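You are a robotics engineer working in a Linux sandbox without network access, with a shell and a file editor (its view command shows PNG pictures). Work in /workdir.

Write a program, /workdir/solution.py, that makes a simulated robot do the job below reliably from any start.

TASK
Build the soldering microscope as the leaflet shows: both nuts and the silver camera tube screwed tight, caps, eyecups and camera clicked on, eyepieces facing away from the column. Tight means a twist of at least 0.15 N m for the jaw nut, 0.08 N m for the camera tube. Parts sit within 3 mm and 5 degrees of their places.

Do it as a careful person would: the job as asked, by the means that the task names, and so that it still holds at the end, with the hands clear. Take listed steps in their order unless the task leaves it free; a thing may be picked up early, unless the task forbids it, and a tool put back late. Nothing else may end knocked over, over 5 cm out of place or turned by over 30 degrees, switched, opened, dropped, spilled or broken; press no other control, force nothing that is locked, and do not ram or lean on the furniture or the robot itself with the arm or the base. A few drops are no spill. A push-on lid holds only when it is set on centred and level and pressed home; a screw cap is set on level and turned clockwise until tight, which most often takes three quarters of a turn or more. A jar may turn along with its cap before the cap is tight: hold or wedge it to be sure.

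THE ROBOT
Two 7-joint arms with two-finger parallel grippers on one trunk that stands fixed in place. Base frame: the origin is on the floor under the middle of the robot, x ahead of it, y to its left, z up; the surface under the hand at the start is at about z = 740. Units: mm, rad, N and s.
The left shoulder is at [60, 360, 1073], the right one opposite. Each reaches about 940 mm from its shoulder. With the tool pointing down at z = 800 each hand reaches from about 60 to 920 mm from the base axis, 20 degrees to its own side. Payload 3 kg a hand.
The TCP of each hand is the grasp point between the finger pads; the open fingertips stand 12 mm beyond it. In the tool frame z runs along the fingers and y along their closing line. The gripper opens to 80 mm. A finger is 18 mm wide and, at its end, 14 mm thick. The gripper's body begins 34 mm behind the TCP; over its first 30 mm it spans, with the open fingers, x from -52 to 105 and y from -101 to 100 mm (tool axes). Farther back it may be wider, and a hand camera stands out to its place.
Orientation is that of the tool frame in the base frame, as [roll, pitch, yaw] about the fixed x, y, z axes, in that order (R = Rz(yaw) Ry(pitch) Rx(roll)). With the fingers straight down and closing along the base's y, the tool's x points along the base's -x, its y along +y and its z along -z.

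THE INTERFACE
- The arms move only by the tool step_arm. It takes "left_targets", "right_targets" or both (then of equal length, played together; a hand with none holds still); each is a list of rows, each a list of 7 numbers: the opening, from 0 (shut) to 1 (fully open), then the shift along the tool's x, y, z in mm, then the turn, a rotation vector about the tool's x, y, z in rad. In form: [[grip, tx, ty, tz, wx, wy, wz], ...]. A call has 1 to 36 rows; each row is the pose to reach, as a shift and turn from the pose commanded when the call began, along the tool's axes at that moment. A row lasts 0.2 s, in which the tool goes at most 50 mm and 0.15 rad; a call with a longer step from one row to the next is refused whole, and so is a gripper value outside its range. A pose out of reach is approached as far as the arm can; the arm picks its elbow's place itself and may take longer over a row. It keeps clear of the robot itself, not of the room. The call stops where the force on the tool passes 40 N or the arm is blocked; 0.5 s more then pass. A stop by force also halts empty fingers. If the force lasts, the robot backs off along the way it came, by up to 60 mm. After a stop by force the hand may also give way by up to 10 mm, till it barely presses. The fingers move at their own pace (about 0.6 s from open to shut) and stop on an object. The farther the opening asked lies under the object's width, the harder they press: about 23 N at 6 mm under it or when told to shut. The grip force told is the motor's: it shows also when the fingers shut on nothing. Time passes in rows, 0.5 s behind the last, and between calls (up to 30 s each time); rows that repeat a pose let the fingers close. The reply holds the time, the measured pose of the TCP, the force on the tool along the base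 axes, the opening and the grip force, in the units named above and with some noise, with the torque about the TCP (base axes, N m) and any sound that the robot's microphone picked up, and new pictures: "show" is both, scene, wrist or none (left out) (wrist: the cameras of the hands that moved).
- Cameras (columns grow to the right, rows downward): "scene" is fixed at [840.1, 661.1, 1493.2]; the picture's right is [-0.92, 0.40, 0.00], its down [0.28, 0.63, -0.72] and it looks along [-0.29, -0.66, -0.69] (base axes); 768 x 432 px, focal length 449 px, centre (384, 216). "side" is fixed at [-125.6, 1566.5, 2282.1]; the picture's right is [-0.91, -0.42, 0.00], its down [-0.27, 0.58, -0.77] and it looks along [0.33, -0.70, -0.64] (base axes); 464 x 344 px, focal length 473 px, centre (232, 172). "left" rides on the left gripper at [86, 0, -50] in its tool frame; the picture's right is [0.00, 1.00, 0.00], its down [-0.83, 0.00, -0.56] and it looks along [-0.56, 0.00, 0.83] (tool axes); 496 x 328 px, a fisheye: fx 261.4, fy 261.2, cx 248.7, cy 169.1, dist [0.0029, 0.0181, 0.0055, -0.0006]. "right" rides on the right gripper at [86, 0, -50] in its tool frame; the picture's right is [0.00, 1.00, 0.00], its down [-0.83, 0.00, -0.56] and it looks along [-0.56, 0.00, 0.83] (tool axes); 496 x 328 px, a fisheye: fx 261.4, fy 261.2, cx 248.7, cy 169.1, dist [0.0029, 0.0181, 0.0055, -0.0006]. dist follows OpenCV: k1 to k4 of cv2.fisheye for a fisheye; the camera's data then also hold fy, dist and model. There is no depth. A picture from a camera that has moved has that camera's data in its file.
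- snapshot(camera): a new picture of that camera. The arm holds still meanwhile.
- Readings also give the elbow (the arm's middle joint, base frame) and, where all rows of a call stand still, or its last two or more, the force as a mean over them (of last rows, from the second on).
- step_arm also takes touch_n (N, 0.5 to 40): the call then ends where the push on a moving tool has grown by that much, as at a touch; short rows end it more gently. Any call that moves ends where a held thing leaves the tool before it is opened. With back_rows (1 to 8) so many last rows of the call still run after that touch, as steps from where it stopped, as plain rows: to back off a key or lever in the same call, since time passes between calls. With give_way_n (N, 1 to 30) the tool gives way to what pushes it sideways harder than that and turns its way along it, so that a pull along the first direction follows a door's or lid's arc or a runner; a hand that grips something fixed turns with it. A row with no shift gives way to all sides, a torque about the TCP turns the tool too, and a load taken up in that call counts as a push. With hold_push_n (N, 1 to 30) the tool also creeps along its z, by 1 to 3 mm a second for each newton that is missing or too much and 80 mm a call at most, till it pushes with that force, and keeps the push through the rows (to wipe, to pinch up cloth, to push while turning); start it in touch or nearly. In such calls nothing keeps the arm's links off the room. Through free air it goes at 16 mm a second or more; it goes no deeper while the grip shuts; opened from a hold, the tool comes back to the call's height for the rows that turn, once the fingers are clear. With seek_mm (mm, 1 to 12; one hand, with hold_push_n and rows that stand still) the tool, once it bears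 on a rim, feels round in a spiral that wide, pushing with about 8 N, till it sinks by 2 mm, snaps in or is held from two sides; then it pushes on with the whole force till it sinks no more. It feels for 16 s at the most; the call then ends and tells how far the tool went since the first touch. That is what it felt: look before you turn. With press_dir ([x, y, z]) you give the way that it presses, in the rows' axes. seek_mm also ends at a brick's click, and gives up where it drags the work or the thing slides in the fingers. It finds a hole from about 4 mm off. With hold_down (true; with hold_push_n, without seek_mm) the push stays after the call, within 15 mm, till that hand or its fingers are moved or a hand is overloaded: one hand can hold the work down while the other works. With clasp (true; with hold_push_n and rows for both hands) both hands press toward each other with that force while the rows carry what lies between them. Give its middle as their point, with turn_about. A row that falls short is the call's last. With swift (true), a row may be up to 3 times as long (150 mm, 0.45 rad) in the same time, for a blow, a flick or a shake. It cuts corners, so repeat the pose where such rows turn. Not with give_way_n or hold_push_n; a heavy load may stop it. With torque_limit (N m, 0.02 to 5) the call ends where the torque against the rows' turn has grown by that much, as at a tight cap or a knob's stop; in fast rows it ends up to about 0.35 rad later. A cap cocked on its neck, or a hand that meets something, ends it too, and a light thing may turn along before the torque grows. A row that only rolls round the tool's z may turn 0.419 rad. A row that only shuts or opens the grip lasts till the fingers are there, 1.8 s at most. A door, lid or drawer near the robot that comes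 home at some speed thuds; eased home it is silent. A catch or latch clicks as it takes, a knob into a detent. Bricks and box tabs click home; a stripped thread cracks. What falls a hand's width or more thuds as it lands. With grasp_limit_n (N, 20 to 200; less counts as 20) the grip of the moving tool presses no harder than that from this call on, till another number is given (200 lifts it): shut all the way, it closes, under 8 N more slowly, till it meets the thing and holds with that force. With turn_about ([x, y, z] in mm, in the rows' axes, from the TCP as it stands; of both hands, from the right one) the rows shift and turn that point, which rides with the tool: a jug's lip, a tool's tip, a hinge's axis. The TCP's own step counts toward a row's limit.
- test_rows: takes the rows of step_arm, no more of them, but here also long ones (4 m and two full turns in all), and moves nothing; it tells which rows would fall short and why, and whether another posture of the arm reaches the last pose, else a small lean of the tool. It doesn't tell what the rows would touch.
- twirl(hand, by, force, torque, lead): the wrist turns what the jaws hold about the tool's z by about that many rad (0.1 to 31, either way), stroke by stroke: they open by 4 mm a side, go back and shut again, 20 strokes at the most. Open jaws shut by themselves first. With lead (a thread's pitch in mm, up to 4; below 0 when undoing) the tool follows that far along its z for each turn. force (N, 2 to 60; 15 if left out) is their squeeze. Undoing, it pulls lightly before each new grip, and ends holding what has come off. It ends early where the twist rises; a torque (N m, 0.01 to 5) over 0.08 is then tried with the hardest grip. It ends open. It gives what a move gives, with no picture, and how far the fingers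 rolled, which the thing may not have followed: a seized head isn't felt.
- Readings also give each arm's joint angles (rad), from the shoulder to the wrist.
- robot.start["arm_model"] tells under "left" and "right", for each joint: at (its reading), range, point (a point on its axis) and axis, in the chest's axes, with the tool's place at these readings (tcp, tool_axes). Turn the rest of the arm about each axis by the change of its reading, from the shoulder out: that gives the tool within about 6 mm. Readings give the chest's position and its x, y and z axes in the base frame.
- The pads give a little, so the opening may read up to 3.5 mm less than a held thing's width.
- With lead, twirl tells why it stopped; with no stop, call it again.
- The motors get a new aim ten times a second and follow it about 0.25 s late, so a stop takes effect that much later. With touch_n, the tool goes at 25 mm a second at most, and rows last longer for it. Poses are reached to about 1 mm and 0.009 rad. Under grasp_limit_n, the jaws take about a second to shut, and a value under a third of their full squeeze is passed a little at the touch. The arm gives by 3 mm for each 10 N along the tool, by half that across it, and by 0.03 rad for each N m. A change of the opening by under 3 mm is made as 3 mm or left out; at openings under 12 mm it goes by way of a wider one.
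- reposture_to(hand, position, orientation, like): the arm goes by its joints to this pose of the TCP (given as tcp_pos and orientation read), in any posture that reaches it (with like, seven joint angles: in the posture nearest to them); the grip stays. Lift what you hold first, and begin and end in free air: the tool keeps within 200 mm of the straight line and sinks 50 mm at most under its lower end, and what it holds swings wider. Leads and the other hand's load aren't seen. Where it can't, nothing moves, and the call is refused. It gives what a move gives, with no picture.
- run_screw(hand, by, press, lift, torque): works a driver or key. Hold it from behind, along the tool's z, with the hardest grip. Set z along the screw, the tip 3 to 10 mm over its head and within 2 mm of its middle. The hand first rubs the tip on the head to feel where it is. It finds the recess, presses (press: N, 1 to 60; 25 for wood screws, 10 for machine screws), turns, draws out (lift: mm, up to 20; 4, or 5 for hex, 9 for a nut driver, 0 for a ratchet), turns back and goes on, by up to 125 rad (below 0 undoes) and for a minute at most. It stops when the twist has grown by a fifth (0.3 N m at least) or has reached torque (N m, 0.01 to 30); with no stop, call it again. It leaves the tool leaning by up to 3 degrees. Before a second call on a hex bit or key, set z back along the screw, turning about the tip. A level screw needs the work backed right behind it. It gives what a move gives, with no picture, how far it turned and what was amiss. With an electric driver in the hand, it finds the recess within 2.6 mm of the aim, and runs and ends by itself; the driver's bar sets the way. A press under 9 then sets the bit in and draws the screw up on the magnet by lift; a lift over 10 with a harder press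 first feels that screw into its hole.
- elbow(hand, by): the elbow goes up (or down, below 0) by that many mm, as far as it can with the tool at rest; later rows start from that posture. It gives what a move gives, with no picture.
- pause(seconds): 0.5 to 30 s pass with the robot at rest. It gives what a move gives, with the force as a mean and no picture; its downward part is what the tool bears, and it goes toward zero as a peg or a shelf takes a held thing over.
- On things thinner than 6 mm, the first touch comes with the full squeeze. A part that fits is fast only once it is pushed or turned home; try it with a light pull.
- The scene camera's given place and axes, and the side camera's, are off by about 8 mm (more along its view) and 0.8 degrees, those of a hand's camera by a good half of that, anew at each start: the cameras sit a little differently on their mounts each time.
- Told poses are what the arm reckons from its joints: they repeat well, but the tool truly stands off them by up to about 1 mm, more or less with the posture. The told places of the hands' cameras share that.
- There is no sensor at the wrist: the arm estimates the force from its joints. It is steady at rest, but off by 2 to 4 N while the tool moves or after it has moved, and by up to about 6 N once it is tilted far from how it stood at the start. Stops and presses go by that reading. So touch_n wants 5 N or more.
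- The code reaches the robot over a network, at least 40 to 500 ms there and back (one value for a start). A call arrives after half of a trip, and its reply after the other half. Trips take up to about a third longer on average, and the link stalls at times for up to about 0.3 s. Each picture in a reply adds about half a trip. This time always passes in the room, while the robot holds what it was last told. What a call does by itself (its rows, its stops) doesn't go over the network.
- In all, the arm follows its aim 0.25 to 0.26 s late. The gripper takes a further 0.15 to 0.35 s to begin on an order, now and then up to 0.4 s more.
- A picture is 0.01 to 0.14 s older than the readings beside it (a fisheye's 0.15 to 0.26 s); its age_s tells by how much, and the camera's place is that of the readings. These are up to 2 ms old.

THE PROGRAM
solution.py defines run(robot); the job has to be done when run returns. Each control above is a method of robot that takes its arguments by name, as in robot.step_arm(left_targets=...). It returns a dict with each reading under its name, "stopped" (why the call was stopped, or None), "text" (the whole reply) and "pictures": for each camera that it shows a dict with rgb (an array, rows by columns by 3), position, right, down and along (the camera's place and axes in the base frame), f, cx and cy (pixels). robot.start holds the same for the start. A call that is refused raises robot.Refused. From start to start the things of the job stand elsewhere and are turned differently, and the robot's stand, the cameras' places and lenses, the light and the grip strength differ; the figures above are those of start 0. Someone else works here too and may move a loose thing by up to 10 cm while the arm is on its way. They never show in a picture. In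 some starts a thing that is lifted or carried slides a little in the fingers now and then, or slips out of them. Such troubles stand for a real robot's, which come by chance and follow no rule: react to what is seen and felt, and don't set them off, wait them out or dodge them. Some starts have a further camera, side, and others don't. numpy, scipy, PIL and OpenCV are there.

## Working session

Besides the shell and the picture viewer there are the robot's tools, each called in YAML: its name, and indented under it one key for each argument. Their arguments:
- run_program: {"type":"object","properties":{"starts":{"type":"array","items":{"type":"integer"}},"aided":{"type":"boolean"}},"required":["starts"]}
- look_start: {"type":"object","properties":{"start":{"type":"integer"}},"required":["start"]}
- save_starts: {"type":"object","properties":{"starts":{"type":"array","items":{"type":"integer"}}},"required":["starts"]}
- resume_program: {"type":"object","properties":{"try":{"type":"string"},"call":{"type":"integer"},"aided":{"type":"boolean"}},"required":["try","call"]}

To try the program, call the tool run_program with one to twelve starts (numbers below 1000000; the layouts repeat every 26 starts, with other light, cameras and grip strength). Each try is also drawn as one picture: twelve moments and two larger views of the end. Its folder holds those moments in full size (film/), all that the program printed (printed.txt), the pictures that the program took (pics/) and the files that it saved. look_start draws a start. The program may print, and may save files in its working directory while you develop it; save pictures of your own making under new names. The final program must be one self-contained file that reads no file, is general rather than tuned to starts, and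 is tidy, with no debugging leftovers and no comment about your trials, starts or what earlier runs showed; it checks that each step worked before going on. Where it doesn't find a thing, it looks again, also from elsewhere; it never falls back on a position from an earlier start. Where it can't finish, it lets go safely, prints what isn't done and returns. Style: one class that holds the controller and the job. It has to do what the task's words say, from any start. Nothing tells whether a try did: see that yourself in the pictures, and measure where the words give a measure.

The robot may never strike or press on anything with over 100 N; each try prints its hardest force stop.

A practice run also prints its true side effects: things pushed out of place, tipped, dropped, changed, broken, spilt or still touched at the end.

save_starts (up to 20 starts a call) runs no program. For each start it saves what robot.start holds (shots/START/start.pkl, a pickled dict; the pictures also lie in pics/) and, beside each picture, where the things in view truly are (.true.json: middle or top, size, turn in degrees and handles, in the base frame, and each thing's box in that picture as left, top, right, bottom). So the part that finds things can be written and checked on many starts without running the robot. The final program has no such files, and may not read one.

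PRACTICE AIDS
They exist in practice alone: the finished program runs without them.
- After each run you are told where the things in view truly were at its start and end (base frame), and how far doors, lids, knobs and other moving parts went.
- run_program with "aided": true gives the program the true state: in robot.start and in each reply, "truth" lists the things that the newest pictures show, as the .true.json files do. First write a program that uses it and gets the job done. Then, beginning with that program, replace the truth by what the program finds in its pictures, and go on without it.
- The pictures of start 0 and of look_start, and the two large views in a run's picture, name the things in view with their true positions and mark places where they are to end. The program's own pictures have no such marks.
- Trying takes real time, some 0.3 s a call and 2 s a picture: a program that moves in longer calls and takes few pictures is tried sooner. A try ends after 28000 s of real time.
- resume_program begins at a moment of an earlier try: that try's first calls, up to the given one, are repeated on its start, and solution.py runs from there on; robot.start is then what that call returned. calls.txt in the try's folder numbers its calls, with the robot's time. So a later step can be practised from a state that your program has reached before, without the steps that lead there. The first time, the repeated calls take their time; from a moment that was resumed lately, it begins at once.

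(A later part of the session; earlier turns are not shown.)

```bash
cd /workdir && cat dev/j4_hands.py
```

```text
    # ------------------------------------------------------------ close looks

    def with_load(self, view):
        thing = self.held[view.hand]
        if thing is None:
            return view
        return changed_view(view, placed(SHAPES[thing.kind], view.tool @ thing.in_hand))

    def sight(self, things, views, doubt, axes, start=np.eye(4)):
        """Fits things to the views as one body. Its pose is the move that corrects them."""
        return fit(join(*map(solids_of, things)), start, doubt,
                   [self.with_load(view) for view in views], self.scene(*things), axes)

    def sight_head(self, things, views, turns):
        """The best such fit for things on the head, which may have turned by any of these degrees."""
        axes = self.built["head"].T @ pose(z=80)
        return max((self.sight(things, views, [1.5, 1.5, 0.8, 0.008, 0.008, 0.06], axes,
                               axes @ pose(yaw=turn * DEG) @ inverse(axes)) for turn in turns),
                   key=lambda item: item.support)

    def carried_by(self, root):
        """A thing and all that is built on it."""
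        return [root, *[t for thing in self.things if thing.support is root for t in self.carried_by(thing)]]

    def move(self, root, T):
        for thing in self.carried_by(root):
            thing.T = rigid(T @ thing.T)

    def locate(self, thing, views, doubt, axes=None, needed=FAINT):
        """Corrects a thing's pose by close views. Tells whether they show it."""
        item = self.sight([thing], views, doubt, thing.T if axes is None else axes)
        if item.support > needed:
            self.move(thing, item.T)
        return item.support > needed

    def body_of(self, thing):
        """The head, which turns in its seat, if the thing is built on it, and else the base."""
        return thing if thing.kind in ("head", "base") else self.body_of(thing.support)

    def near(self, support, mouth):
        """The things that are fast to a support round a place."""
        return [thing for thing in self.carried_by(self.body_of(support))
                if distances(solids_of(thing), mouth[:3, 3]) < 40]

    def locate_work(self, support, mouth, views):
        """Corrects the pose of all that is fast to a support by how it looks round a place."""
        body, things = self.body_of(support), self.near(support, mouth)
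        if body.kind == "head":
            item = self.sight_head(things, views, (0, -9, 9, -18, 18))
        else:
            lean = 0.008 if "column" in self.built else 0.001
            item = self.sight(things, views, [1.5, 1.5, 0.8, lean, lean, 0.01], mouth)
        if item.support > FAINT:
            self.move(body, item.T)

    def look_round(self, hand, things, mouth):
        """A view from where the tool is, and the two nearby that best fix things round a place."""
        first, scene = self.look(hand), self.obstacles(hand)
        solids, others = join(*map(solids_of, things)), self.scene(*things)
        points, start, q = self.riding_points(hand), self.aim[hand], self.joints(hand)
        across = unit(start[:3, 1] - mouth[:3, 2] * (start[:3, 1] @ mouth[:3, 2]))
        options = []
        for sideways in (-55, -20, 20, 55):
            for ahead in (-60, -30, 0, 30, 60):
                T = shifted(start, sideways * across + ahead * np.cross(across, mouth[:3, 2]))
                if carried_clearance(points, np.array([T, (T + start) / 2]), scene).min() > 12:
                    view = changed_view(self.with_load(first), join(), T @ inverse(start))
                    options.append((T, information(view, solids, others, mouth)))
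        known = np.diag(np.array([2, 2, 1, 0.01, 0.01, 0.01]) ** -2.0)
        known += information(self.with_load(first), solids, others, mouth)
        views, usual = [first], self.posture(hand, start, scene, q, 3.0)[0]
        while options and len(views) < 3:
            best = np.argmin([np.linalg.inv(known + gain)[:2, :2].trace() for _, gain in options])
            T, gain = options.pop(best)
            if self.posture(hand, T, scene, q, 3.0)[0] < usual + 1.5:
                if len(views) > 1 and carried_clearance(points, (T + self.aim[hand])[None] / 2, scene)[0] < 12:
                    self.glide(hand, start)
                views.append(self.look(hand, T))
                known += gain
                options = [option for option in options if np.linalg.norm(option[0] - T) > 38]
        self.glide(hand, start)
        return views

    def holds(self, hand):
        """Whether the fingers press on something as wide as the part. A rubber cup gives way."""
        def fits():
            gap = self.now[hand + "_grip_width"] - thing.origin.grip.width
            return self.now[hand + "_finger_force"] > 1.5 and (thing.kind == "cup" or -4 < gap < 3)

        thing = self.held[hand]
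        if not fits():
            self.call("pause", seconds=1)
        return fits()

    def check_hold(self, hand):
        if self.held[hand] and not self.holds(hand):
            raise RuntimeError(f"the {self.held[hand].kind} is not in the fingers")

    def gauge(self, hand, views):
        """Corrects how the thing sits in the fingers: as before, or slid a little or far.

        Tells whether it has slid. That has to be plainer in a single view, or for a cup, which is soft.
        """
        def trial(shift, lean, slide=np.eye(4)):
            doubt = [shift, min(shift, 0.4), shift, min(lean, 0.006), lean, min(lean, 0.006)]
            return fit(SHAPES[thing.kind], tool @ slide @ before, doubt, riding, join(), tool)

        def shown(item):
            return item.support * item.seen

        thing, tool, before = self.held[hand], views[-1].tool, self.held[hand].in_hand
        self.check_hold(hand)
        if thing.kind == "cup":
            width = self.now[hand + "_grip_width"] + PAD_GIVE * self.now[hand + "_finger_force"]
            views = [squeezed_view(view, width, thing.origin.grip.width) for view in views]
        riding = [changed_view(view, self.scene(), tool @ inverse(view.tool)) for view in views]
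        points = surface_points(SHAPES[thing.kind], 20)
        reach = np.linalg.norm(apply(before, points), axis=1).max()
        best = trial(0.3, 0.012) if len(views) > 1 else trial(0.2, min(0.25 / reach, 0.012))
        item = max(trial(2.5, 0.06), trial(6.0, 0.15), key=evidence)
        if item.support > FAINT and shown(item) > (1.15 if len(views) > 1 and thing.kind != "cup" else 1.5) * shown(best):
            best = item
        if best.support < 0.35:
            item = max((trial(3.0, 0.08, pose(x, 0, z, pitch=lean))
                        for x, z, lean in product((-8, 0, 8), (0, 9, 18), (-0.27, 0, 0.27))), key=evidence)
            if item.support > CLEAR and shown(item) > 2 * shown(best):
                best = item
        if best.support > HINT:
            thing.in_hand = inverse(tool) @ best.T
        return np.linalg.norm(apply(thing.in_hand, points) - apply(before, points), axis=1).max() > 0.9

    # ------------------------------------------------------------ taking and putting

    def grasp(self, hand, T, grip):
        """Goes down on a part at that pose and shuts the fingers."""
        goal = T @ grip.T
        self.glide(hand, goal, step=5, touch_n=8)
        if np.linalg.norm(self.tool(hand)[:3, 3] - goal[:3, 3]) > 3:
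            raise RuntimeError("the fingers met something")
        self.glide(hand, opening=grip.width - SQUEEZE)

    def pick(self, plan):
        thing, stance = plan.thing, plan.take
        hand, turn = stance.hand, inverse(thing.T) @ stance.T
        upright = KIT[thing.kind].turns == 0 and abs(thing.T[2, 2]) > 0.7
        self.reach_for(stance)
        doubt, views = level_doubt(3, 1e-4 if upright else 0.05, 0.7, 0.03 if thing.down else 1e-4), []
        for height in (stance.way, 25 * unit(stance.way)):
            views.append(self.look(hand, shifted(thing.T @ turn @ stance.grip.T, height)))
            place = thing.T[:3, 3]
            if not self.locate(thing, views[-1:], doubt, pose(*place)):
                self.forget(thing, place)
                raise RuntimeError(f"the {thing.kind} is not where it was")
        if np.linalg.norm(thing.T[:3, 3] - place) < 3:
            self.locate(thing, views, doubt, pose(*place))
        stance.T = thing.T @ turn
        self.grasp(hand, stance.T, stance.grip)
        self.take_hold(thing, stance.T, stance)
        self.back_off(hand)
        view = self.look(hand)
        if not thing.down and thing.kind not in ("cup", "tube"):
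            self.centre_camera(view)
        self.gauge(hand, [view])

    def centre_camera(self, view):
        """Corrects a camera's mount, and the view, by the held part, which is midway between the
        fingers. What the camera sees as far off as where it was calibrated stays as it is."""
        thing = self.held[view.hand]
        item = fit(SHAPES[thing.kind], view.tool @ thing.in_hand, [1, 1, 1, 1e-3, 0.01, 1e-3],
                   [view], self.scene(), view.tool)
        if item.support > CLEAR:
            self.mount[view.hand] = self.mount[view.hand] @ pose(z=260, pitch=item.move[1] / 170) @ pose(z=-260)
            view.T = view.tool @ self.mount[view.hand]

    def take_hold(self, thing, T, origin):
        """Notes that the fingers have shut on a part at that pose, and by which stance it can be put back."""
        slide = to_twist(inverse(self.tool(origin.hand)) @ T @ origin.grip.T) * [1, 0, 1, 0, 1, 0]
        thing.origin, thing.in_hand = origin, from_twist(slide) @ inverse(origin.grip.T)
        self.held[origin.hand] = thing
        self.check_hold(origin.hand)

    def hand_over(self, plan):
        give, take = plan.meeting
        self.reach_for(give)
        self.gauge(give.hand, [self.look(give.hand)])
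        self.glide(give.hand, give.T @ inverse(plan.thing.in_hand))
        self.reach_for(take)
        bulge = SQUEEZE if plan.thing.kind == "cup" else 0
        self.glide(take.hand, shifted(take.T @ take.grip.T, take.way / 3), opening_for(take.grip) + bulge)
        self.grasp(take.hand, take.T, take.grip)
        self.release(give.hand, take.T)
        self.take_hold(plan.thing, take.T, plan.put)

    def ease_off(self, hand, way):
        """Draws back till the tool no longer pushes along a way."""
        push = max(-way @ self.now[hand + "_wrist_force"], 0)
        self.glide(hand, shifted(self.aim[hand], -way * GIVE * push), step=3, rest=1)
        self.aim[hand] = self.tool(hand)

    def press(self, hand, way, force, **options):
        """Pushes along a way with a force, and eases off again."""
        self.glide(hand, rest=4, hold_push_n=force, press_dir=(way @ self.aim[hand][:3, :3]).tolist(), **options)
        self.ease_off(hand, way)

    def press_home(self, hand, way):
        """Pushes harder and harder till there is a click. Tells whether there was one."""
        start = self.tool(hand)[:3, 3]
        for force in (12, 18, 24, 30):
            if not self.clicked() and (self.tool(hand)[:3, 3] - start) @ way < 8:
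                self.press(hand, way, force)
        return self.clicked()

    def clicked(self):
        return any("snap" in sound or "click" in sound for sound in self.sounds)

    def lower(self, hand, T, depth, beyond=3):
        """Brings the held part straight to a pose or so far beyond, till it touches. It feels its way
        closely over the last mm of that depth."""
        goal, way = T @ inverse(self.held[hand].in_hand), unit(self.stance[hand].way)
        if not self.glide(hand, shifted(goal, way * (depth + 3)), step=5, rest=1, touch_n=10):
            return
        goal = self.aim[hand] @ inverse(self.tool(hand)) @ goal
        legs = [(depth - 8, 1.5, 7), (8, 5, 9)] if depth > 22 else []
        for height, pace, force in [*legs, (-beyond, 1.5, 7)]:
            if not self.glide(hand, shifted(goal, way * height), step=pace, touch_n=force):
                break

    def line_up(self, hand, support, mouth):
        """Looks at the held part and at a mouth on a support from several sides, and brings the part
        close over it. If it seems to have slid in the fingers on that way, all is done anew."""
        thing, stance = self.held[hand], self.stance[hand]
        doubt = [0.5, 0.5, 0.3, 0.004, 0.004, 0.008 if KIT[support.kind].turns else 1e-4]
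        for attempt in range(3):
            views = self.look_round(hand, self.near(support, support.T @ mouth), support.T @ mouth)
            slid = self.gauge(hand, views)
            self.locate_work(support, support.T @ mouth, views)
            self.locate(support, views, doubt, support.T @ mouth)
            stance.way, before = (support.T @ mouth)[:3, 2] * np.linalg.norm(stance.way), thing.in_hand
            self.glide(hand, support.T @ mouth @ pose(z=12) @ inverse(before))
            if attempt == 2 or attempt and not slid or not self.gauge(hand, [self.look(hand)]):
                return
            thing.in_hand = before
            self.back_off(hand)

    def release(self, hand, T):
        """Lets go of the part, which is then at that pose, and draws back."""
        thing, self.held[hand] = self.held[hand], None
        thing.T = T
        self.glide(hand, opening=opening_for(self.stance[hand].grip))
        self.back_off(hand)

    def set_down(self, stance):
        """Lowers the held part till it stands, and lets go. If it stops too high, it is tried again."""
        hand, way = stance.hand, unit(stance.way)
        self.reach_for(stance)
        for _ in range(3):
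            self.gauge(hand, [self.look(hand)])
            self.lower(hand, stance.T, 35, 25)
            self.ease_off(hand, -way)
            if ((self.tool(hand) @ self.held[hand].in_hand)[:3, 3] - stance.T[:3, 3]) @ way < 5:
                break
        self.release(hand, stance.T)

    def carry(self, plan):
        """Takes a part to another place on the bench."""
        self.pick(plan)
        if plan.meeting:
            self.hand_over(plan)
        self.set_down(plan.put)
        plan.thing.lift = None
        if plan.thing.down or plan.thing.kind == "column":
            self.forget(plan.thing, apply(plan.put.T, SHAPES[plan.thing.kind]["T"][:, :3, 3].mean(0)))

    def insert(self, hand, step, seat, stray):
        """Lines the held part up with its seat, straying so far, and puts it in. Tells whether it went in.

        Where it stops short it may have slid in the fingers. On the rim it then feels for the
        opening, and further in it is set straight and pushed on. Deep on a long seat it can be let go.
        """
        def offset():
            return inverse(support.T @ seat) @ self.tool(hand) @ thing.in_hand

        def is_in():
            return self.clicked() or offset()[2, 3] - step.thread < np.clip(step.lead / 4, 2.5, 7) + 2 * step.click

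        thing, support = self.held[hand], self.built[step.support]
        self.line_up(hand, support, seat @ pose(z=step.lead))
        way, seat = unit(self.stance[hand].way), seat @ pose(*self.chance.normal(0, stray, 2))
        self.sounds = []
        self.lower(hand, support.T @ seat @ pose(z=step.thread), step.lead - step.thread)
        self.ease_off(hand, -way)
        for force in (8, 12, 18):
            if is_in() or self.gauge(hand, [self.look(hand)]) and is_in():
                break
            height = offset()[2, 3]
            if height > step.lead - 3 and force > 8:
                break
            if height > step.lead - 3:
                self.press(hand, -way, force, seek_mm=3)
            else:
                straight = support.T @ seat @ pose(*apply(offset(), (step.lead - height) / 2 * UP)[:2], height)
                goal = straight @ inverse(thing.in_hand)
                self.glide(hand, goal, step=1.0, touch_n=force)
                self.glide(hand, shifted(goal, -way * (height - step.thread + 3)), step=3, touch_n=force)
                self.ease_off(hand, -way)
        if step.lead > 40 and offset()[2, 3] < 20:
            return True
        return is_in() and (not step.click or self.press_home(hand, -way))

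    def check_seat(self, hand, thing, support, seat):
        """Looks whether a part that was let go sits on its seat, and notes just how."""
        views = self.look_round(hand, [thing], thing.T)
        self.locate_work(support, thing.T, views)
        thing.T = support.T @ seat
        doubt = [1.5, 1.5, 2, 0.015, 0.015, 0.02 if KIT[thing.kind].turns else 1e-4]
        if not self.locate(thing, views, doubt, needed=HINT):
            self.forget(thing, thing.T[:3, 3])
            raise RuntimeError("it has not stayed in its place")
        off = to_twist(inverse(support.T @ seat) @ thing.T)
        self.note("off", thing.kind, off * [1, 1, 1, 57, 57, 57])
        if np.linalg.norm(off[:3]) > 3 or np.linalg.norm(off[3:]) > 5 * DEG:
            raise RuntimeError("it does not sit right")
        thing.T = support.T @ seat if thing.kind == "eyepiece" else thing.T @ pose(z=-off[2])

    def put(self, plan, step):
        """Puts the held part on its seat. A part that has to click is not let go before it has."""
        thing, support, hand = plan.thing, self.built[step.support], plan.put.hand
        seat = inverse(support.T) @ plan.put.T
        self.reach_for(plan.put)
        for stray in (0, 0, 0.5, 0.7):
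            if self.insert(hand, step, seat, stray):
                break
            self.back_off(hand)
        else:
            raise RuntimeError("it does not go on")
        thing.down, thing.lift, seat = None, plan.put.way, step.seat @ pose(z=step.thread)
        self.release(hand, support.T @ seat)
        if not step.click:
            self.check_seat(hand, thing, support, seat)
        thing.support, self.built[step.name] = support, thing
```

```bash
cd /workdir && cat dev/c8_plan.py dev/c4_hand.py; cat tools/mock.py; cat tools/build.sh
```

```text
# ---------------------------------------------------------------- postures

def posture_costs(arm, Q):
    """How awkward postures are: near a joint's stop, stretched, or with the elbow out or down."""
    points, axes, _ = arm_links(arm, Q)
    room = np.minimum(Q - arm.limits[:, 0], arm.limits[:, 1] - Q)
    return (12 * (np.maximum(0.45 - room, 0) ** 2).sum(1) + 6 * np.maximum(1.15 - Q[:, 3], 0) ** 2
            + 2 * axes[:, 3, 2] ** 2 + 0.05 * (Q[:, [2, 4]] ** 2).sum(1)
            + 3 * (points[:, 3, 2] < points[:, 4, 2] - 150))


def link_clearance(arm, Q, scene):
    """The least gap between the links and the scene or the arm's own pedestal, and the tool poses."""
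    centres, tools = arm_balls(arm, Q)
    gaps = (distances(scene, centres) - BALL_RADII).min(1)
    own = (distances(arm.pedestal, centres[:, 5:]) - BALL_RADII[5:]).min(1)
    return np.minimum(gaps, own + 15), tools


def carried_clearance(points, tools, scene):
    """The least gap between the scene and points that ride with the tool, for each tool pose."""
    return distances(scene, points @ tools[:, :3, :3].transpose(0, 2, 1) + tools[:, None, :3, 3]).min(1)


def straight_legs(arm, start, end):
    """Postures that split a joint move so that the tool keeps near a straight line on each leg."""
    share = np.linspace(0, 1, 9)[:, None]
    path = arm_links(arm, start + share * (end - start))[2][:, :3, 3]
    bulge = np.linalg.norm(path - path[0] - share * (path[-1] - path[0]), axis=1).max()
    if bulge < 130 and path[:, 2].min() > min(path[0, 2], path[-1, 2]) - 30:
        return [end]
    middle = (start + end) / 2
    return straight_legs(arm, start, middle) + straight_legs(arm, middle, end)


def shortest_way(lengths):
    """The nodes from the first to the second of a graph (0 is no link), or none."""
    before = csgraph.dijkstra(lengths, indices=1, return_predecessors=True)[1]
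    way = [0] if before[0] >= 0 else []
    while way and way[-1] != 1:
        way.append(int(before[way[-1]]))
    return way


def aimed_tool(mount, eye, bearing, slant):
    """The tool pose that has its camera at the eye, looking along a bearing at a slant from below."""
    camera = pose(*eye, bearing) @ pose(pitch=-slant) @ pose(yaw=PI / 2, roll=PI)
    return camera @ inverse(mount)


def opening_for(grip):
    return min(grip.width + 2 * JAW_PLAY, FULLY_OPEN)


def hands_clear(first, second, turn):
    """Whether a hand with the first grip can come and go while another has the second on the same
    part, which is turned so for it."""
    holding = placed(join(WRIST, hand_solids(second.width)), inverse(first.T) @ turn @ second.T)
    for opening, back in ((first.width, 0), *[(opening_for(first), back) for back in (0, 15, 45)]):
        body, fingers = (distances(holding, points - back * UP).min() for points in hand_points(opening))
        if body < 14 or fingers < 2.5:
            return False
    return True


def lifts_clear(thing, way, scene):
    points = surface_points(solids_of(thing), 10)
    return all(distances(scene, points + share * way).min() > 5 for share in (0.2, 0.5, 1))


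def parking_pose(arm):
    return pose(330, 20 + 390 * arm.side, 1300) @ TOOL_DOWN


# Places of a hand camera over the left half of the bench: x, y, bearing and slant in degrees.
OVERVIEW = [(330, 330, 0, 15), (330, 90, 0, 15), (480, 60, -30, 5), (470, 200, -80, 12),
            (660, 90, 15, 28), (640, 330, 0, 28), (640, 260, 85, 15), (430, 290, 45, 18)]

# Bearings and slants in degrees from which the left camera sees the base to be calibrated.
CALIBRATION = [(-90, 35), (-20, 10), (-20, 48), (60, 35)]

HOVER = 70.0    # How far over a grasp the hand looks first.
SEAT_HOVER, LOW_HOVER = 50.0, 27.0    # The same over a seat's mouth, and where there is little room.
MEETING_WAY = 90.0    # How far each hand comes straight to a hand-over.
SLANTED_LIFT = np.array([-30.0, 0.0, 60.0])    # For a part at the end of an arm's reach.
JAW_PLAY = 5.0    # The gap between each open finger and the part.
SQUEEZE = 14.0    # How far under a part's width the fingers are told to shut.
PAD_GIVE = 0.06    # By how many mm the pads give for each newton.
GIVE = 0.3    # By how many mm the arm gives for each newton.
MOST_AWKWARD = 9.0    # The highest cost of a grasp that is still used.


# ---------------------------------------------------------------- the robot's body

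def hand_solids(opening):
    """The fingers and the gripper's body in the tool frame."""
    parts = [solid("unknown", (40, 204), -64, -34)]
    for side in (-1, 1):
        parts += [solid("unknown", (18.5, 14.5), -8, 12, pose(0, side * (opening / 2 + 7.25))),
                  solid("unknown", (20, 19), -21, -8, pose(0, side * (opening / 2 + 12.5))),
                  solid("unknown", (22, 19), -34, -21, pose(0, side * (opening / 2 + 18)))]
    return join(*parts)


def squeezed_view(view, width, full_width):
    """The view in which a soft thing between the fingers looks as if it had its full width."""
    out, share = SimpleNamespace(**vars(view)), min(width / full_width, 0.99)
    middle = project(view, view.tool[:3, 3])
    out.focal, out.centre = view.focal * [share, 1], middle + (view.centre - middle) * [share, 1]
    out.blockers = placed(hand_solids(full_width), view.tool)
    return out


def surface_points(solids, spacing):
    points = []
    for s in solids:
        runs = [np.linspace(-1, 1, int(np.ceil(2 * half / spacing)) + 1) for half in s["half"]]
        grid = np.stack(np.meshgrid(*runs), -1).reshape(-1, 3)
        grid = grid[abs(grid).max(1) > 0.999]
        if s["round"]:
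            grid[:, :2] = unit(grid[:, :2]) * abs(grid[:, :2]).max(1, keepdims=True)
        points.append(apply(s["T"], grid * s["half"]))
    return np.vstack(points)


WRIST = join(solid("unknown", (62, 204), -105, -64), solid("unknown", 50, -150, -105),
             solid("unknown", (45, 12), -100, -72, pose(50)),
             solid("unknown", (33, 36), -82, -45, pose(-36)), solid("unknown", (40, 30), -86, -47, pose(89)))
WRIST_POINTS = np.vstack([surface_points(WRIST[:3], 22), surface_points(WRIST[3:], 12)])


def hand_points(opening):
    """Points all over the gripper and its camera, the body's first and the fingers' second."""
    solids = hand_solids(opening)
    return np.vstack([WRIST_POINTS, surface_points(solids[:1], 12)]), surface_points(solids[1:], 9)


BALL_RADII = np.array([85, 80, 80, 75, 70, 55, 55, 65, 60, 75])


def arm_balls(arm, q):
    """The centres of balls that cover the links, from the upper arm down, and the tool poses."""
    points, axes, tools = arm_links(arm, q)
    shoulder, elbow, wrist = points[:, 0], points[:, 3], points[:, 4]
    fore, flange = wrist - elbow, tools[:, :3, 3] - 160 * tools[:, :3, 2]
    centres = [(shoulder + elbow) / 2, elbow - 40 * axes[:, 3], elbow + 40 * axes[:, 3],
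               elbow + 0.3 * fore, elbow + 0.6 * fore, wrist - 70 * axes[:, 5],
               wrist + 70 * axes[:, 5], wrist, flange - 70 * tools[:, :3, 2], flange]
    return np.stack(centres, 1), tools
exec(open('/workdir/tools/sv.py').read())
exec(compile(''.join(open(f).read() for f in sorted(glob.glob('/workdir/dev/j[0-9]_*.py'))),'jobs','exec'))
MicroscopeBuilder.note=lambda *a:None
def mock(s):
    f=f'/tmp/mock{s}.pkl'
    if s not in SV:
        return from_ck(sorted(f for k in (s,s+26,s+52,s+78) for f in glob.glob(f'/workdir/runs/*_start{k}/ck_holder.pkl')+glob.glob(f'/workdir/runs/*_start{k}/ck_make_room.pkl'))[-1])
    d=pickle.load(open(SV[s],'rb')); b=MicroscopeBuilder(SimpleNamespace(start=d['start'],Refused=KeyError))
    if os.path.exists(f):
        b.things,b.built,b.room,b.bounds,b.mount,b.hints=pickle.load(open(f,'rb'))
    else:
        V,C,m,tr=load_survey(s); b.overview=lambda stray=0:list(V)
        def lf(h,*a):
            k=[i for i,v in enumerate(C) if v.hand==h]
            if not k: return []
            v=C.pop(k[0]); v.T=v.tool@b.mount[h]; return [v]
        b.look_from=lf
        t0=time.time(); b.survey(); print('survey',s,round(time.time()-t0),{k:np.round(b.hints[k])[:,:2].tolist() if b.hints[k] else [] for k in KIT if b.missing(k)})
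        for t in b.things:
            ts=[u for u in tr if u.kind==t.kind]
            if ts:
                u=min(ts,key=lambda u:np.linalg.norm(u.T[:3,3]-t.T[:3,3])); e=np.linalg.norm(u.T[:2,3]-t.T[:2,3]); n=KIT[t.kind].turns if t.kind in KIT else 0
                a=wrap(heading(t.T)-heading(u.T),2*PI/n)/DEG if n else 0
                if e>2.5 or abs(a)>3: print('   off',t.kind,round(e,1),round(a))
        for u in tr:
            if u.kind in KIT and b.missing(u.kind) and all(np.linalg.norm(u.T[:2,3]-t.T[:2,3])>15 for t in b.things): b.add(u.kind,u.T)
        if b.missing('tube'):
            it=max(b.candidates('tube',V,b.bounds,{}),key=lambda i:i.support-1*(s==4 and i.T[0,3]<845)); b.add('tube',it.T@KIT['tube'].rest)
        pickle.dump((b.things,b.built,b.room,b.bounds,b.mount,b.hints),open(f,'wb'))
    for h in HANDS: park_mock(b,h)
    return b
def from_ck(path,parked=True):
    b=MicroscopeBuilder.__new__(MicroscopeBuilder); d,_=pickle.load(open(path,'rb')); vars(b).update(d); b.now=d.get('now',{}); b.chance=np.random.default_rng(0); b.lost=d.get('lost',set())
    for t in b.things: t.down=getattr(t,'down',None); t.found_at=getattr(t,'found_at',t.T[:3,3])
    if parked:
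        for h in HANDS: park_mock(b,h)
    return b
def park_mock(b,h):
    T=parking_pose(b.arms[h]); b.now[h+'_joint angles']=b.arms[h].at; b.now[h+'_joint angles']=b.posture(h,T,BENCH)[1]; b.now[h+'_grip_width']=50
    b.now[h+'_tcp_pos']=T[:3,3]; b.now[h+'_orientation']=Rotation.from_matrix(T[:3,:3]).as_euler('xyz')
#!/bin/bash
# build.sh [extra files]: concatenates the pieces into solution.py
cd /workdir; cat dev/c[0-8]_*.py dev/j[0-9]_*.py "$@" > solution.py; python -m py_compile solution.py && wc -l solution.py
```

```bash
cd /workdir && cat dev/j1_core.py
```

```text
# ---------------------------------------------------------------- the controller and the job

class MicroscopeBuilder:
    """Drives the two arms and builds the microscope. A step that goes wrong raises RuntimeError."""

    def __init__(self, robot):
        self.robot = robot
        self.now, self.sounds = dict(robot.start), []
        self.arms, self.aim, self.opening, self.mount = {}, {}, {}, {}
        for hand in HANDS:
            arm = read_arm(robot.start["arm_model"][hand], robot.start["chest position"])
            arm.pedestal = solid("unknown", 90, 600, 1170, pose(*arm.point[0][:2]))
            arm.side = np.sign(arm.point[0][1])
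            self.arms[hand] = arm
            self.aim[hand] = self.tool(hand)
            self.opening[hand] = FULLY_OPEN
            self.mount[hand] = inverse(self.tool(hand)) @ camera_pose(robot.start["pictures"][hand])
        self.held, self.stance = dict.fromkeys(HANDS), dict.fromkeys(HANDS)
        self.things, self.built, self.hints, self.lost = [], {}, {kind: [] for kind in KIT}, set()
        self.room, self.bounds = UNSEEN_ROOM, None
        self.chance = np.random.default_rng(0)

    # ------------------------------------------------------------ readings and plain moves

    def call(self, control, **options):
        try:
            reply = getattr(self.robot, control)(**options)
        except self.robot.Refused as refusal:
            raise RuntimeError(f"{control} was refused: {refusal}") from refusal
        self.now.update(reply)
        self.sounds += [line for line in reply["text"].splitlines() if line.startswith("heard")]
        return reply

    def tool(self, hand):
        return pose(*self.now[hand + "_tcp_pos"], *self.now[hand + "_orientation"][::-1])

    def joints(self, hand):
        return np.array(self.now[hand + "_joint angles"], float)

    def glide(self, hand, goal=None, opening=None, step=40.0, rest=0, **options):
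        """Sets the fingers, then moves the tool straight by so many mm a row. Tells whether it got there.

        Only a move that feels its way may stop short.
        """
        goal = self.aim[hand] if goal is None else goal
        wait = opening is not None
        if wait:
            self.opening[hand] = float(np.clip(opening, 0, FULLY_OPEN))
        while True:
            way = to_twist(inverse(self.aim[hand]) @ goal)
            turn = 0.06 if "torque_limit" in options else 0.41 if abs(way[:5]).max() < 1e-6 else 0.12
            count = max(1, int(np.ceil(max(np.linalg.norm(way[:3]) / step, np.linalg.norm(way[3:]) / turn))))
            shares = np.minimum(np.arange(1 - wait, count + rest + 1) / count, 1)
            rows = [[self.opening[hand] / FULLY_OPEN, *(way * share).tolist()] for share in shares[:36]]
            reply = self.call("step_arm", **{hand + "_targets": rows}, **options)
            self.aim[hand] = rigid(self.aim[hand] @ from_twist(rows[-1][1:]))
            too_far = "out of reach" in reply["text"]
            short = reply["stopped"] or too_far
            if short or "hold_push_n" in options:
                self.aim[hand] = self.tool(hand)
            if "left the tool" in reply["text"]:
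                self.check_hold(hand)
            elif too_far or short and not options.keys() & {"touch_n", "hold_push_n", "torque_limit"}:
                raise RuntimeError(f"the {hand} hand stopped short: {reply['stopped'] or 'out of reach'}")
            elif short or len(shares) <= 36:
                return not short
            wait = False

    def look(self, hand, goal=None):
        """Moves there and takes a picture with that hand's camera."""
        self.glide(hand, goal, rest=2, show="wrist")
        picture = self.now["pictures"].get(hand) or self.call("snapshot", camera=hand)["pictures"][hand]
        tool = self.tool(hand)
        view = make_view(picture, tool @ self.mount[hand], hand,
                         placed(hand_solids(self.now[hand + "_grip_width"]), tool))
        view.tool = tool
        return view

    # ------------------------------------------------------------ moves through the room

    def scene(self, *without):
        """The solids of the room and of all things that are not in a hand."""
        skip = [*without, *self.held.values()]
        return join(self.room, *[solids_of(t) for t in self.things if not any(t is s for s in skip)])

    def obstacles(self, hand):
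        """The scene, the other arm, and the space in which parts that are missing may stand."""
        other = other_hand(hand)
        centres, load = arm_balls(self.arms[other], self.joints(other))[0][0], self.held[other]
        return join(self.scene(), self.arms[other].pedestal, solid("unknown", 115, -110, 15, self.tool(other)),
                    placed(SHAPES[load.kind], self.tool(other) @ load.in_hand) if load else join(),
                    *[solid("unknown", 0.9 * r, -r, r, pose(*c)) for c, r in zip(centres, BALL_RADII)],
                    *[layer(tops(ready_shape(kind)).max() + 25 * (kind in self.lost)) for kind in GRIPS if self.missing(kind)])

    def riding_points(self, hand):
        """Points on the hand and on what it holds, in the tool frame."""
        points = list(hand_points(self.now[hand + "_grip_width"]))
        if self.held[hand]:
            points.append(apply(self.held[hand].in_hand, surface_points(SHAPES[self.held[hand].kind], 14)))
        return np.vstack(points)

    def posture(self, hand, T, scene, near=None, pull=0.03):
        """The cost and the joint angles of the best posture at a tool pose."""
        arm = self.arms[hand]
        Q = arm_postures(arm, T)
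        if not len(Q):
            return np.inf, None
        near = self.joints(hand) if near is None else near
        costs = posture_costs(arm, Q) + pull * ((Q - near) ** 2).sum(1)
        best = np.argsort(costs)[:60]
        gaps = link_clearance(arm, Q[best], scene)[0]
        costs = np.where(gaps > 5, costs[best] + (np.maximum(55 - gaps, 0) / 30) ** 2, np.inf)
        return costs.min(), Q[best[costs.argmin()]]

    def lifted_postures(self, hand, q, scene):
        """Postures like this one, with the tool higher up and drawn in."""
        arm = self.arms[hand]
        T, found = arm_links(arm, q)[2][0], []
        inward = np.r_[unit(arm.point[0][:2] - T[:2, 3]), 0]
        for height in (900, 990, 1080, 1170, 1260):
            for draw in (0, 50, 120) if height > T[2, 3] + 30 else ():
                cost, lifted = self.posture(hand, shifted(T, inward * draw + UP * (height - T[2, 3])), scene, q, 1.0)
                if cost < 5:
                    found.append(lifted)
                    break
        return found

    def stray_postures(self, hand, start, goal, scene, count):
        """Postures somewhere between two others, with the tool at chance places over the bench."""
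        arm, found = self.arms[hand], []
        for share in self.chance.random(count):
            near = start + share * (goal - start)
            T = pose(yaw=self.chance.normal(0, 0.4)) @ arm_links(arm, near)[2][0]
            T[:3, 3] = self.chance.uniform((250, -400, 950), (700, 400, 1330))
            cost, q = self.posture(hand, T, scene, near, 0.3)
            if cost < 6:
                found.append(q)
        return found

    def nearby_postures(self, hand, q, scene, count):
        """Postures like this one, with the tool at chance places round about."""
        T = arm_links(self.arms[hand], q)[2][0]
        shifts = np.c_[self.chance.normal(0, 70, (count, 2)), self.chance.uniform(0, 150, count)]
        found = [self.posture(hand, shifted(T, shift), scene, q, 1.0) for shift in shifts]
        return [near for cost, near in found if cost < 6]

    def route(self, hand, goal):
        """Postures by which the arm gets to the goal posture, clear of everything."""
        arm, points, start = self.arms[hand], self.riding_points(hand), self.joints(hand)
        scene = self.obstacles(hand)

        def gaps(Q):
            links, tools = link_clearance(arm, Q, scene)
            return np.minimum(links, carried_clearance(points, tools, join(scene, arm.pedestal))), tools[:, :3, 3]

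        def clear(a, b):
            along, path = gaps(np.linspace(a, b, 3 + int(abs(b - a).max() / 0.05)))
            wanted = np.minimum(*[along[end] - 3 + 0.25 * np.linalg.norm(path - path[end], axis=1) for end in (0, -1)])
            return (along >= np.minimum(wanted, 28)).all()

        if clear(start, goal):
            return [goal]
        nodes, tried = [start, goal], {(0, 1): False}
        more = self.lifted_postures(hand, start, scene) + self.lifted_postures(hand, goal, scene)
        for _ in range(6):
            nodes += [q for q in more if gaps(q)[0][0] > 18]
            lengths = np.linalg.norm(np.array(nodes)[:, None] - nodes, axis=2) + 0.3
            while True:
                for (i, j), is_clear in tried.items():
                    if not is_clear:
                        lengths[i, j] = lengths[j, i] = 0
                way = shortest_way(lengths)
                untried = [leg for leg in map(tuple, map(sorted, zip(way, way[1:]))) if leg not in tried]
                if not untried:
                    break
                tried[untried[0]] = clear(*[nodes[k] for k in untried[0]])
            if way:
                return [nodes[k] for k in way[1:]]
            more = (self.stray_postures(hand, start, goal, scene, 16)
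                    + self.nearby_postures(hand, start, scene, 8) + self.nearby_postures(hand, goal, scene, 8))
        raise RuntimeError(f"no clear way for the {hand} arm")

    def swing(self, hand, q, T, splits=3):
        """Moves an arm by its joints. With a load a long move may be refused, and is then halved."""
        angles = Rotation.from_matrix(T[:3, :3]).as_euler("xyz")
        try:
            reply = self.call("reposture_to", hand=hand, position=T[:3, 3].tolist(),
                              orientation=angles.tolist(), like=q.tolist())
        except RuntimeError:
            if not splits:
                return self.glide(hand, T)
            middle = (self.joints(hand) + q) / 2
            self.swing(hand, middle, arm_links(self.arms[hand], middle)[2][0], splits - 1)
            return self.swing(hand, q, T, splits - 1)
        self.aim[hand] = self.tool(hand) if reply["stopped"] else T
        if reply["stopped"]:
            raise RuntimeError(f"the {hand} arm was stopped: {reply['stopped']}")

    def travel(self, hand, T, q=None):
        """Takes the tool to a pose in free air, round whatever is in the way."""
        arm = self.arms[hand]
        if q is None:
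            cost, q = self.posture(hand, T, self.obstacles(hand))
            if cost == np.inf:
                raise RuntimeError(f"the {hand} arm cannot reach there")
        for via in self.route(hand, q):
            self.stance[hand] = None
            for leg in straight_legs(arm, self.joints(hand), via):
                self.swing(hand, leg, T if leg is q else arm_links(arm, leg)[2][0])

    def park(self, hand):
        T = parking_pose(self.arms[hand])
        if np.linalg.norm(self.tool(hand)[:3, 3] - T[:3, 3]) > 20:
            self.travel(hand, T)

    def make_way(self, hand):
        """Parks the other hand, unless it holds something out."""
        if not self.held[other_hand(hand)]:
            self.park(other_hand(hand))

    def reach_for(self, stance):
        """Takes a hand to where its straight way to a grasp begins."""
        hand = stance.hand
        self.make_way(hand)
        self.travel(hand, stance.high, stance.q)
        self.stance[hand] = stance
        if not self.held[hand]:
            self.opening[hand] = opening_for(stance.grip)

    def back_off(self, hand):
        """Draws a hand back along that straight way."""
        stance = self.stance[hand]
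        way = unit(stance.way)
        left = (stance.high[:3, 3] - self.aim[hand][:3, 3]) @ way
        if left > 20:
            self.glide(hand, shifted(self.aim[hand], 15 * way), step=5)
        if left > 3:
            self.glide(hand, shifted(self.aim[hand], (stance.high[:3, 3] - self.aim[hand][:3, 3]) @ way * way))
```

```bash
cd /workdir && cat dev/j2_see.py dev/log.py dev/aid.py
```

```text
    # ------------------------------------------------------------ finding things

    def look_from(self, hand, point, bearing, slant, distance):
        """A picture of a point from the nearest clear place in that direction, if there is one."""
        self.make_way(hand)
        scene, points = self.obstacles(hand), self.riding_points(hand)
        back = -apply(pose(yaw=bearing, pitch=-slant), [0, 0, -1.0])
        for further in range(0, 240, 30):
            T = aimed_tool(self.mount[hand], point + back * (distance + further), bearing, slant)
            if carried_clearance(points, T[None], join(scene, self.arms[hand].pedestal))[0] > 30:
                cost, q = self.posture(hand, T, scene)
                if cost < 2.5:
                    self.travel(hand, T, q)
                    return [self.look(hand)]
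        return []

    def overview(self, stray=0.0):
        """Pictures from high up that cover the bench, from places that stray so far from the usual."""
        views = []
        for hand in HANDS:
            side = self.arms[hand].side
            for x, y, bearing, slant in OVERVIEW:
                eye = np.r_[[x, y * side] + self.chance.uniform(-stray, stray, 2), 1130]
                views += self.look_from(hand, eye, bearing * side * DEG, slant * DEG, 0)
        return views

    def look_about(self, point):
        """Close pictures of a place from several sides."""
        views = []
        for hand in sorted(HANDS, key=lambda hand: np.linalg.norm(self.arms[hand].point[0] - point)):
            ahead = np.arctan2(*(point - self.arms[hand].point[0])[1::-1])
            for turn, slant in ((-1.1, 0.5), (0, 0.15), (0, 0.7), (1.1, 0.5)) if len(views) < 3 else ():
                views += self.look_from(hand, point, ahead + turn, slant, 200)
        return views

    def calibrate(self, base, views):
        """Corrects each camera's mount, and the views, by how the base plate looks in them."""
        item = guess(SHAPES["base"], base.T, level_doubt(6, 0.04, 0.7))
        errors = fine_fit([item], views, self.scene(base), (5, 3, 1.5, 0.9), calibrate=True)
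        base.T = item.T
        for hand in HANDS:
            self.mount[hand] = self.mount[hand] @ from_twist(errors[hand])
        for view in views:
            view.T = view.tool @ self.mount[view.hand]

    def missing(self, kind):
        return KIT[kind].count - sum(thing.kind == kind for thing in self.things)

    def add(self, kind, T):
        """A thing has a support once it is built on. One that only sits there has a way to be lifted,
        and one that has fallen a direction that points down."""
        thing = SimpleNamespace(kind=kind, T=T, found_at=T[:3, 3], support=None, lift=None, fast=False, down=None)
        self.things.append(thing)
        return thing

    def forget(self, thing, place):
        """Takes a thing for missing, and notes where to look for it: at that place and where it lay."""
        self.things = [other for other in self.things if other is not thing]
        self.hints[thing.kind] = [np.r_[spot[:2], TABLE_Z] for spot in (place, thing.found_at)]
        self.lost.add(thing.kind)

    def racks(self, kind):
        return [thing for thing in self.things if thing.kind == KIT[kind].rack]

    def find_base(self, views):
        """The base is found before the cameras are calibrated, so each trial fit calibrates them."""
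        trials = []
        for T in likely_poses(SHAPES["base"], 1, views, self.bounds, {}, 3, self.room):
            for yaw in (0, PI):
                trials.append(guess(SHAPES["base"], T @ pose(yaw=yaw), level_doubt(6, 0.04, 0.7)))
                fine_fit(trials[-1:], best_views(views, T[:3, 3], 8), BENCH, (4, 2, 1), calibrate=True)
        best = max(trials, key=lambda item: item.support, default=None)
        if best is None or best.support < FAINT:
            raise RuntimeError("the base is not found")
        return self.add("base", best.T)

    def candidates(self, kind, way, views, bounds, maps, count, floor=0):
        """Fits of a part that lies in a way at the likeliest places, each with the support for a
        pose that looks alike."""
        scene = self.scene(*self.racks(kind)) if way.rack else self.scene()
        doubt = level_doubt(4, 0.1 if way.turns else 1e-4, *((1.5, 0.04) if way.down else ()))
        doubt = [4, 15, 0.5, 1e-4, 0.02, 0.02] if kind == "leaflet" else doubt
        for T in likely_poses(way.shape, way.turns, views, bounds, maps, count, scene, floor):
            near = best_views(views, T[:3, 3] + 10 * UP, 6)
            poses = [T @ pose(yaw=2 * PI * k / way.alike) for k in range(max(1, way.alike // max(way.turns, 1)))]
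            *rivals, best = sorted((fit(way.shape, turned, doubt, near, scene, turned) for turned in poses),
                                   key=lambda item: item.support)
            best.kind, best.way, best.down, best.views = kind, way, way.down, near
            best.rank, best.rival = best.support, rivals[-1].support if rivals else 0.0
            yield best

    def lost_candidates(self, kind, views, bounds, maps, wary):
        """Fits of a part that may have fallen over, off its rack, onto the base or against something."""
        items, scene = [], self.scene(*self.racks(kind))
        for down, floor in product([None, *FALLS[kind][0]], (0, PLATE_TOP)):
            items += self.candidates(kind, lie(kind, down), views, bounds, maps, 2 if floor else 4, floor)
        for item in items:
            halves = [placed(SHAPES[kind], item.way.rest), SHAPES[item.way.rack]] if item.way.rack else []
            for half, other in zip(halves, halves[::-1]):
                if fit(half, item.T, level_doubt(1, 0.02), item.views, join(scene, placed(other, item.T))).support < FAINT:
                    item.support = 0.0
        for item in sorted(items, key=lambda item: evidence(item) * credit(item, item.views, scene))[-3:]:
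            if HINT < item.support < 0.55 and not item.way.rack:
                leaning = leaning_fit(item, item.views, self.scene())
                if evidence(leaning) > 1.2 * evidence(item):
                    item.T, item.support, item.seen, item.down = leaning.T, leaning.support, leaning.seen, item.down or FOOT
        for item in items:
            item.support *= credit(item, item.views, scene, 0.0 if wary else 0.8)
            item.rank, item.rival = item.support * item.seen ** 0.25, 1.0
        items.sort(key=lambda item: evidence(item) * (0.95 if item.down else 1))
        return [item for k, item in enumerate(items)
                if not any(np.linalg.norm(better.T[:2, 3] - item.T[:2, 3]) < 12 for better in items[k + 1:])]

    def find(self, kinds, views, place=None, wary=True):
        """Adds the missing things of these kinds that the views show clearly on the bench, all over
        it or round a place, and notes where others may lie. While wary, it takes a thing that
        might lie in another way only from a close look."""
        bounds, maps, items, hints = np.array(self.bounds), {}, [], {kind: [] for kind in kinds}
        if place is not None:
            bounds = np.clip(np.repeat(place[:2], 2) + [-160, 160, -160, 160],
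                             bounds[[0, 0, 2, 2]], bounds[[1, 1, 3, 3]] + [0, 0, 90, 90])
        for kind in filter(self.missing, kinds):
            items += (self.lost_candidates(kind, views, bounds, maps, wary) if kind in self.lost
                      else self.candidates(kind, lie(kind), views, bounds, maps, 4 + 3 * KIT[kind].count))
        for item in sorted(items, key=lambda item: -item.rank):
            kind, spot = item.kind, np.r_[item.T[:2, 3], TABLE_Z]
            others = [thing for thing in self.things if thing.kind != item.way.rack]
            points = apply(item.T, surface_points(item.shape[item.shape["drawn"]], 10))
            solids = join(*[solids_of(thing) for thing in others if thing.kind != "leaflet" or kind not in self.lost])
            if (not self.missing(kind) or distances(solids, points).min() < (-7 if item.down else -4)
                    or kind in self.lost and distances(solids, points.mean(0)) < 0):
                continue
            close = place is not None and np.linalg.norm(spot - place) < 40
            if item.support > CLEAR and (close or not wary or item.rival < 0.85 * item.support):
                if kind in self.lost and hints[kind]:
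                    continue
                self.things = others
                sunk = depth_in_bench(item) if item.down else 0
                self.add(kind, shifted(item.T, sunk * UP) @ item.way.rest).down = item.down
                if item.way.rack:
                    self.add(item.way.rack, item.T)
            elif (item.support > (HINT if place is None else FAINT) and not close
                  and all(np.linalg.norm(spot - hint) > 30 for hint in hints[kind])):
                hints[kind].append(spot)
        for kind in kinds:
            self.hints[kind] = hints[kind][:3] + self.hints[kind]

    def search(self, kind):
        """Looks for the missing parts of a kind: where they may lie, and then all over the bench."""
        visited, rounds = [], 0
        for _ in range(16):
            if not self.missing(kind):
                self.hints[kind] = []
                return
            self.hints[kind] = [hint for hint in self.hints[kind]
                                if all(np.linalg.norm(hint - place) > 25 for place in visited)]
            place = self.hints[kind].pop(0) if self.hints[kind] else None
            visited, rounds = ([], rounds + 1) if place is None else ([*visited, place], rounds)
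            views = self.overview(40) if place is None else self.look_about(place)
            if views:
                self.find([kind], views, place, wary=rounds < 2)
        raise LookupError(f"a {kind} is not found")

    def account_for_parts(self):
        for kinds in SEARCH_ORDER:
            for kind in kinds:
                self.search(kind)

    def survey(self):
        """Finds the bench, the base and the parts, and calibrates the hand cameras on the way."""
        views = self.overview(0 if self.bounds is None else 40)
        corner = bench_corner(views)
        x, y = corner[:2, 3]
        self.bounds = (x + 8, x + 650, y + 15, y + 1110)
        self.room, self.things = join(BENCH, placed(SURROUNDINGS, corner)), []
        base = self.built["base"] = self.find_base(views)
        self.calibrate(base, views)
        self.find(SEARCH_ORDER[0], views)
        self.find(["leaflet"], views, wary=False)
        for hand in HANDS[::-1]:
            for bearing, slant in CALIBRATION:
                views += self.look_from(hand, apply(base.T, [10, 0, 25]),
                                        bearing * self.arms[hand].side * DEG, slant * DEG, 200)
        self.calibrate(base, views)
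        for kinds in SEARCH_ORDER:
            self.find(kinds, views)

# ---- practice only: logging and checkpoints
import traceback,sys
REC=[]; TR=[]; NC=[0]; VERB=[False]; MB=MicroscopeBuilder; BRIEF=[]
def _t(line): open('trace.txt','a').write(line+'\n')
def _note(self,*a):
    line=' '.join(str(x) for x in a); _t('* '+line)
    if a[0] in('TROUBLE','ASIDE','SEARCH','SCREWED') or VERB[0]: BRIEF.append(f'#{NC[0]} '+line)
MB.note=_note
_call=MB.call
def _c(self,control,**o):
    try: r=_call(self,control,**o)
    finally: NC[0]+=1
    if 'truth' in r and r['pictures']: TR.append((NC[0],r['truth'],[(t.kind,t.T.copy(),next((h for h in HANDS if self.held[h] is t),None),getattr(t,'in_hand',None)) for t in self.things],{h:self.tool(h) for h in HANDS}))
    h=o.get('hand') or ('left' if 'left_targets' in o else 'right')
    if control!='snapshot':
        t=r['text']; extra=' | '.join(l for l in t.split('\n') if not l.startswith(('left_','right_','left joints','right joints','clock','chest','Picture','picture')) and l.strip())
        _t(f"  #{NC[0]} {control[:5]} {h[0]} {[k for k in o if k not in('hand','left_targets','right_targets','position','orientation','like')]} p={np.array(r[h+'_tcp_pos'])} F={np.array(r[h+'_wrist_force'])} Tz={r[h+'_ft_torque'][2]} w={r[h+'_grip_width']} g={r[h+'_finger_force']} t={r['clock']} {extra.replace('; the commanded pose now lies on the row'+chr(39)+'s line, as far along as the tool got','').replace('the force on the tool changed by as much as was asked','touch')[:400]}")
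        if 'heard' in extra and 'snap' not in extra: BRIEF.append(f'#{NC[0]} '+extra[extra.index('heard'):][:30])
    return r
MB.call=_c
_look=MB.look
def _l(self,hand,goal=None):
    v=_look(self,hand,goal); v.n=NC[0]; v.key=float(v.image[::37,::41].sum()); return v
MB.look=_l
_fit=fit
def fit(shape,T,doubt,views,scene,axes=None):
    it=_fit(shape,T,doubt,views,scene,axes); f=sys._getframe(1); loc=f.f_locals
    while f.f_code.co_name in('sight','sight_head','<genexpr>','locate','trial'): f=f.f_back
    who=f.f_code.co_name
    if who not in('candidates','lost_candidates','leaning_fit') and not (who=='gauge' and doubt[0]==3 and it.support<0.4):
        kind=[k for k in SHAPES if SHAPES[k] is shape]; kind=kind[0] if kind else '+'.join(t.kind for t in loc.get('things',[]))
        REC.append(dict(who=who,kind=kind,shape=shape,T0=T,T=it.T,doubt=doubt,axes=axes,scene=scene,support=it.support,call=NC[0],views=[{k:x for k,x in vars(v).items() if k not in('image','layers')} for v in views]))
        _t(f"  [{len(REC)-1}] {who} {kind} sup {it.support:.2f} seen {it.seen:.0f} move {it.move*[1,1,1,57,57,57]} err {it.error[:3]}")
    return it
def _wrap(name,before=None,after=None):
    old=getattr(MB,name)
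    def new(self,*a,**k):
        if before: before(self,*a,**k)
        r=old(self,*a,**k)
        return after(self,r,*a,**k) if after else r
    setattr(MB,name,new)
def _cands(self,r,kind,*a):
    r=list(r)
    if kind not in self.lost or len(a)==4: _t(f'  cand {kind} '+' '.join(f'{i.T[0,3]:.0f},{i.T[1,3]:.0f},{i.T[2,3]-740:.0f}{"d"+str(i.down) if i.down else ""}:{i.support:.2f}/{i.seen:.0f}'.replace(', ',',') for i in sorted(r,key=lambda i:-i.rank)[:5]))
    return r
_wrap('candidates',after=_cands); _wrap('lost_candidates',after=_cands)
_wrap('pick',lambda b,p:b.note('pick',p.thing.kind,p.thing.T[:3,3],p.take.hand,round(p.take.grip.tilt/DEG),p.take.grip.T[:3,3],p.take.grip.skew,round(p.take.cost,1),round(p.put.cost,1)))
_wrap('set_down',lambda b,s:b.note('ASIDE',b.held[s.hand].kind,s.T[:2,3].round()))
_wrap('look_about',lambda b,p:b.note('SEARCH',[k for k in KIT if b.missing(k)],p[:2].round()))
_wrap('persist',lambda b,f,*a:save(b,a[0].name if a else f.__name__))
def _short(self,r,hand,step,seat,stray):
    self.note('inserted',r,to_twist(inverse(self.built[step.support].T@seat)@self.tool(hand)@self.held[hand].in_hand)*[1,1,1,57,57,57],self.sounds)
    if not r: BRIEF.append(f'#{NC[0]} not in: {step.name}')
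    return r
_wrap('insert',after=_short)
_gauge=MB.gauge
def _g(self,hand,views):
    t=self.held[hand]; a=t.in_hand.copy(); r=_gauge(self,hand,views); d=to_twist(t.in_hand@inverse(a))
    if np.linalg.norm(d[:3])>1 or np.linalg.norm(d[3:])>0.03: _t(f'* slid {t.kind} {(d*[1,1,1,57,57,57]).round(1)[[0,2,4]]}')
    if np.linalg.norm(d[:3])>5 or np.linalg.norm(d[3:])>0.1: BRIEF.append(f'#{NC[0]} slid {t.kind} {(d*[1,1,1,57,57,57]).round(0).astype(int)[[0,2,4]]}')
    return r
MB.gauge=_g
def save(b,name):
    pickle.dump(({k:v for k,v in vars(b).items() if k not in('robot',)}|{'now':{k:v for k,v in b.now.items() if k not in('pictures','truth')}},NC[0]),open(f'ck_{name.replace(" ","_")}.pkl','wb')); _t(f"== before {name} call {NC[0]} clock {b.now['clock']} cpu {time.process_time():.0f}")
def load(robot,path):
    b=MB.__new__(MB); d,NC[0]=pickle.load(open(path,'rb')); vars(b).update(d); b.robot=robot; b.now=d.get('now',{})|dict(robot.start); b.sounds=[]
    b.lost=d.get('lost',set())
    for t in b.things: t.down=getattr(t,'down',None); t.found_at=getattr(t,'found_at',t.T[:3,3])
    return b
def finish(b):
    save(b,'end'); pickle.dump(REC,open('rec.pkl','wb')); pickle.dump(TR,open('truth.pkl','wb')); open('brief.txt','w').write('; '.join(BRIEF)); print('; '.join(BRIEF)[-500:]); print('calls',NC[0],'clock',b.now['clock'],'cpu',round(time.process_time()))
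def guarded(b,f):
    try: f()
    except Exception: traceback.print_exc(file=sys.stdout)
    finish(b)
def run(robot):
    b=MB(robot); guarded(b,b.build)
def resume(robot,run,name,last=None):
    import glob
    b=load(robot,glob.glob(f'/workdir/runs/{run}_*')[0]+f'/ck_{name.replace(" ","_")}.pkl'); names=[s.name for s in STEPS]
    def go():
        for st in STEPS[names.index(name) if name in names else 0:names.index(last)+1 if last else None]: b.persist(b.do,st)
    guarded(b,go)

# ---- practice only
import pickle,json,time,os
np.set_printoptions(precision=2,suppress=True,linewidth=170)
def truth_things(things):
    out=[]
    for t in things:
        x,y,z=t['centre']; a=t['yaw']*DEG; T=pose(x,y,740,a); n=t['name']
        m={'microscope base':[('base',pose(yaw=PI/2))],'board holder':[('holder',pose())],'phone circuit board':[('board',pose(z=12)),('tray',pose())],
           'holder jaw':[('jaw',pose(4.4,yaw=PI))],'square column':[('column',pose(z=5)),('block',pose())],'height sleeve':[('sleeve',pose())],
           'focus arm':[('arm',pose(yaw=PI/2)@pose(61.5))],'ring light':[('ring',pose())],'objective lens':[('lens',pose())],
           'microscope head':[('head',pose(yaw=PI/2)@pose(11.3,0,4)),('stand',pose(yaw=PI/2)@pose(11.3))],'eyepiece':[('eyepiece',pose())],'jaw nut':[('nut',pose())],'column cap':[('cap',pose())]}.get(n,[])
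        out+=[SimpleNamespace(kind=k,T=T@o) for k,o in m]
    return out
```

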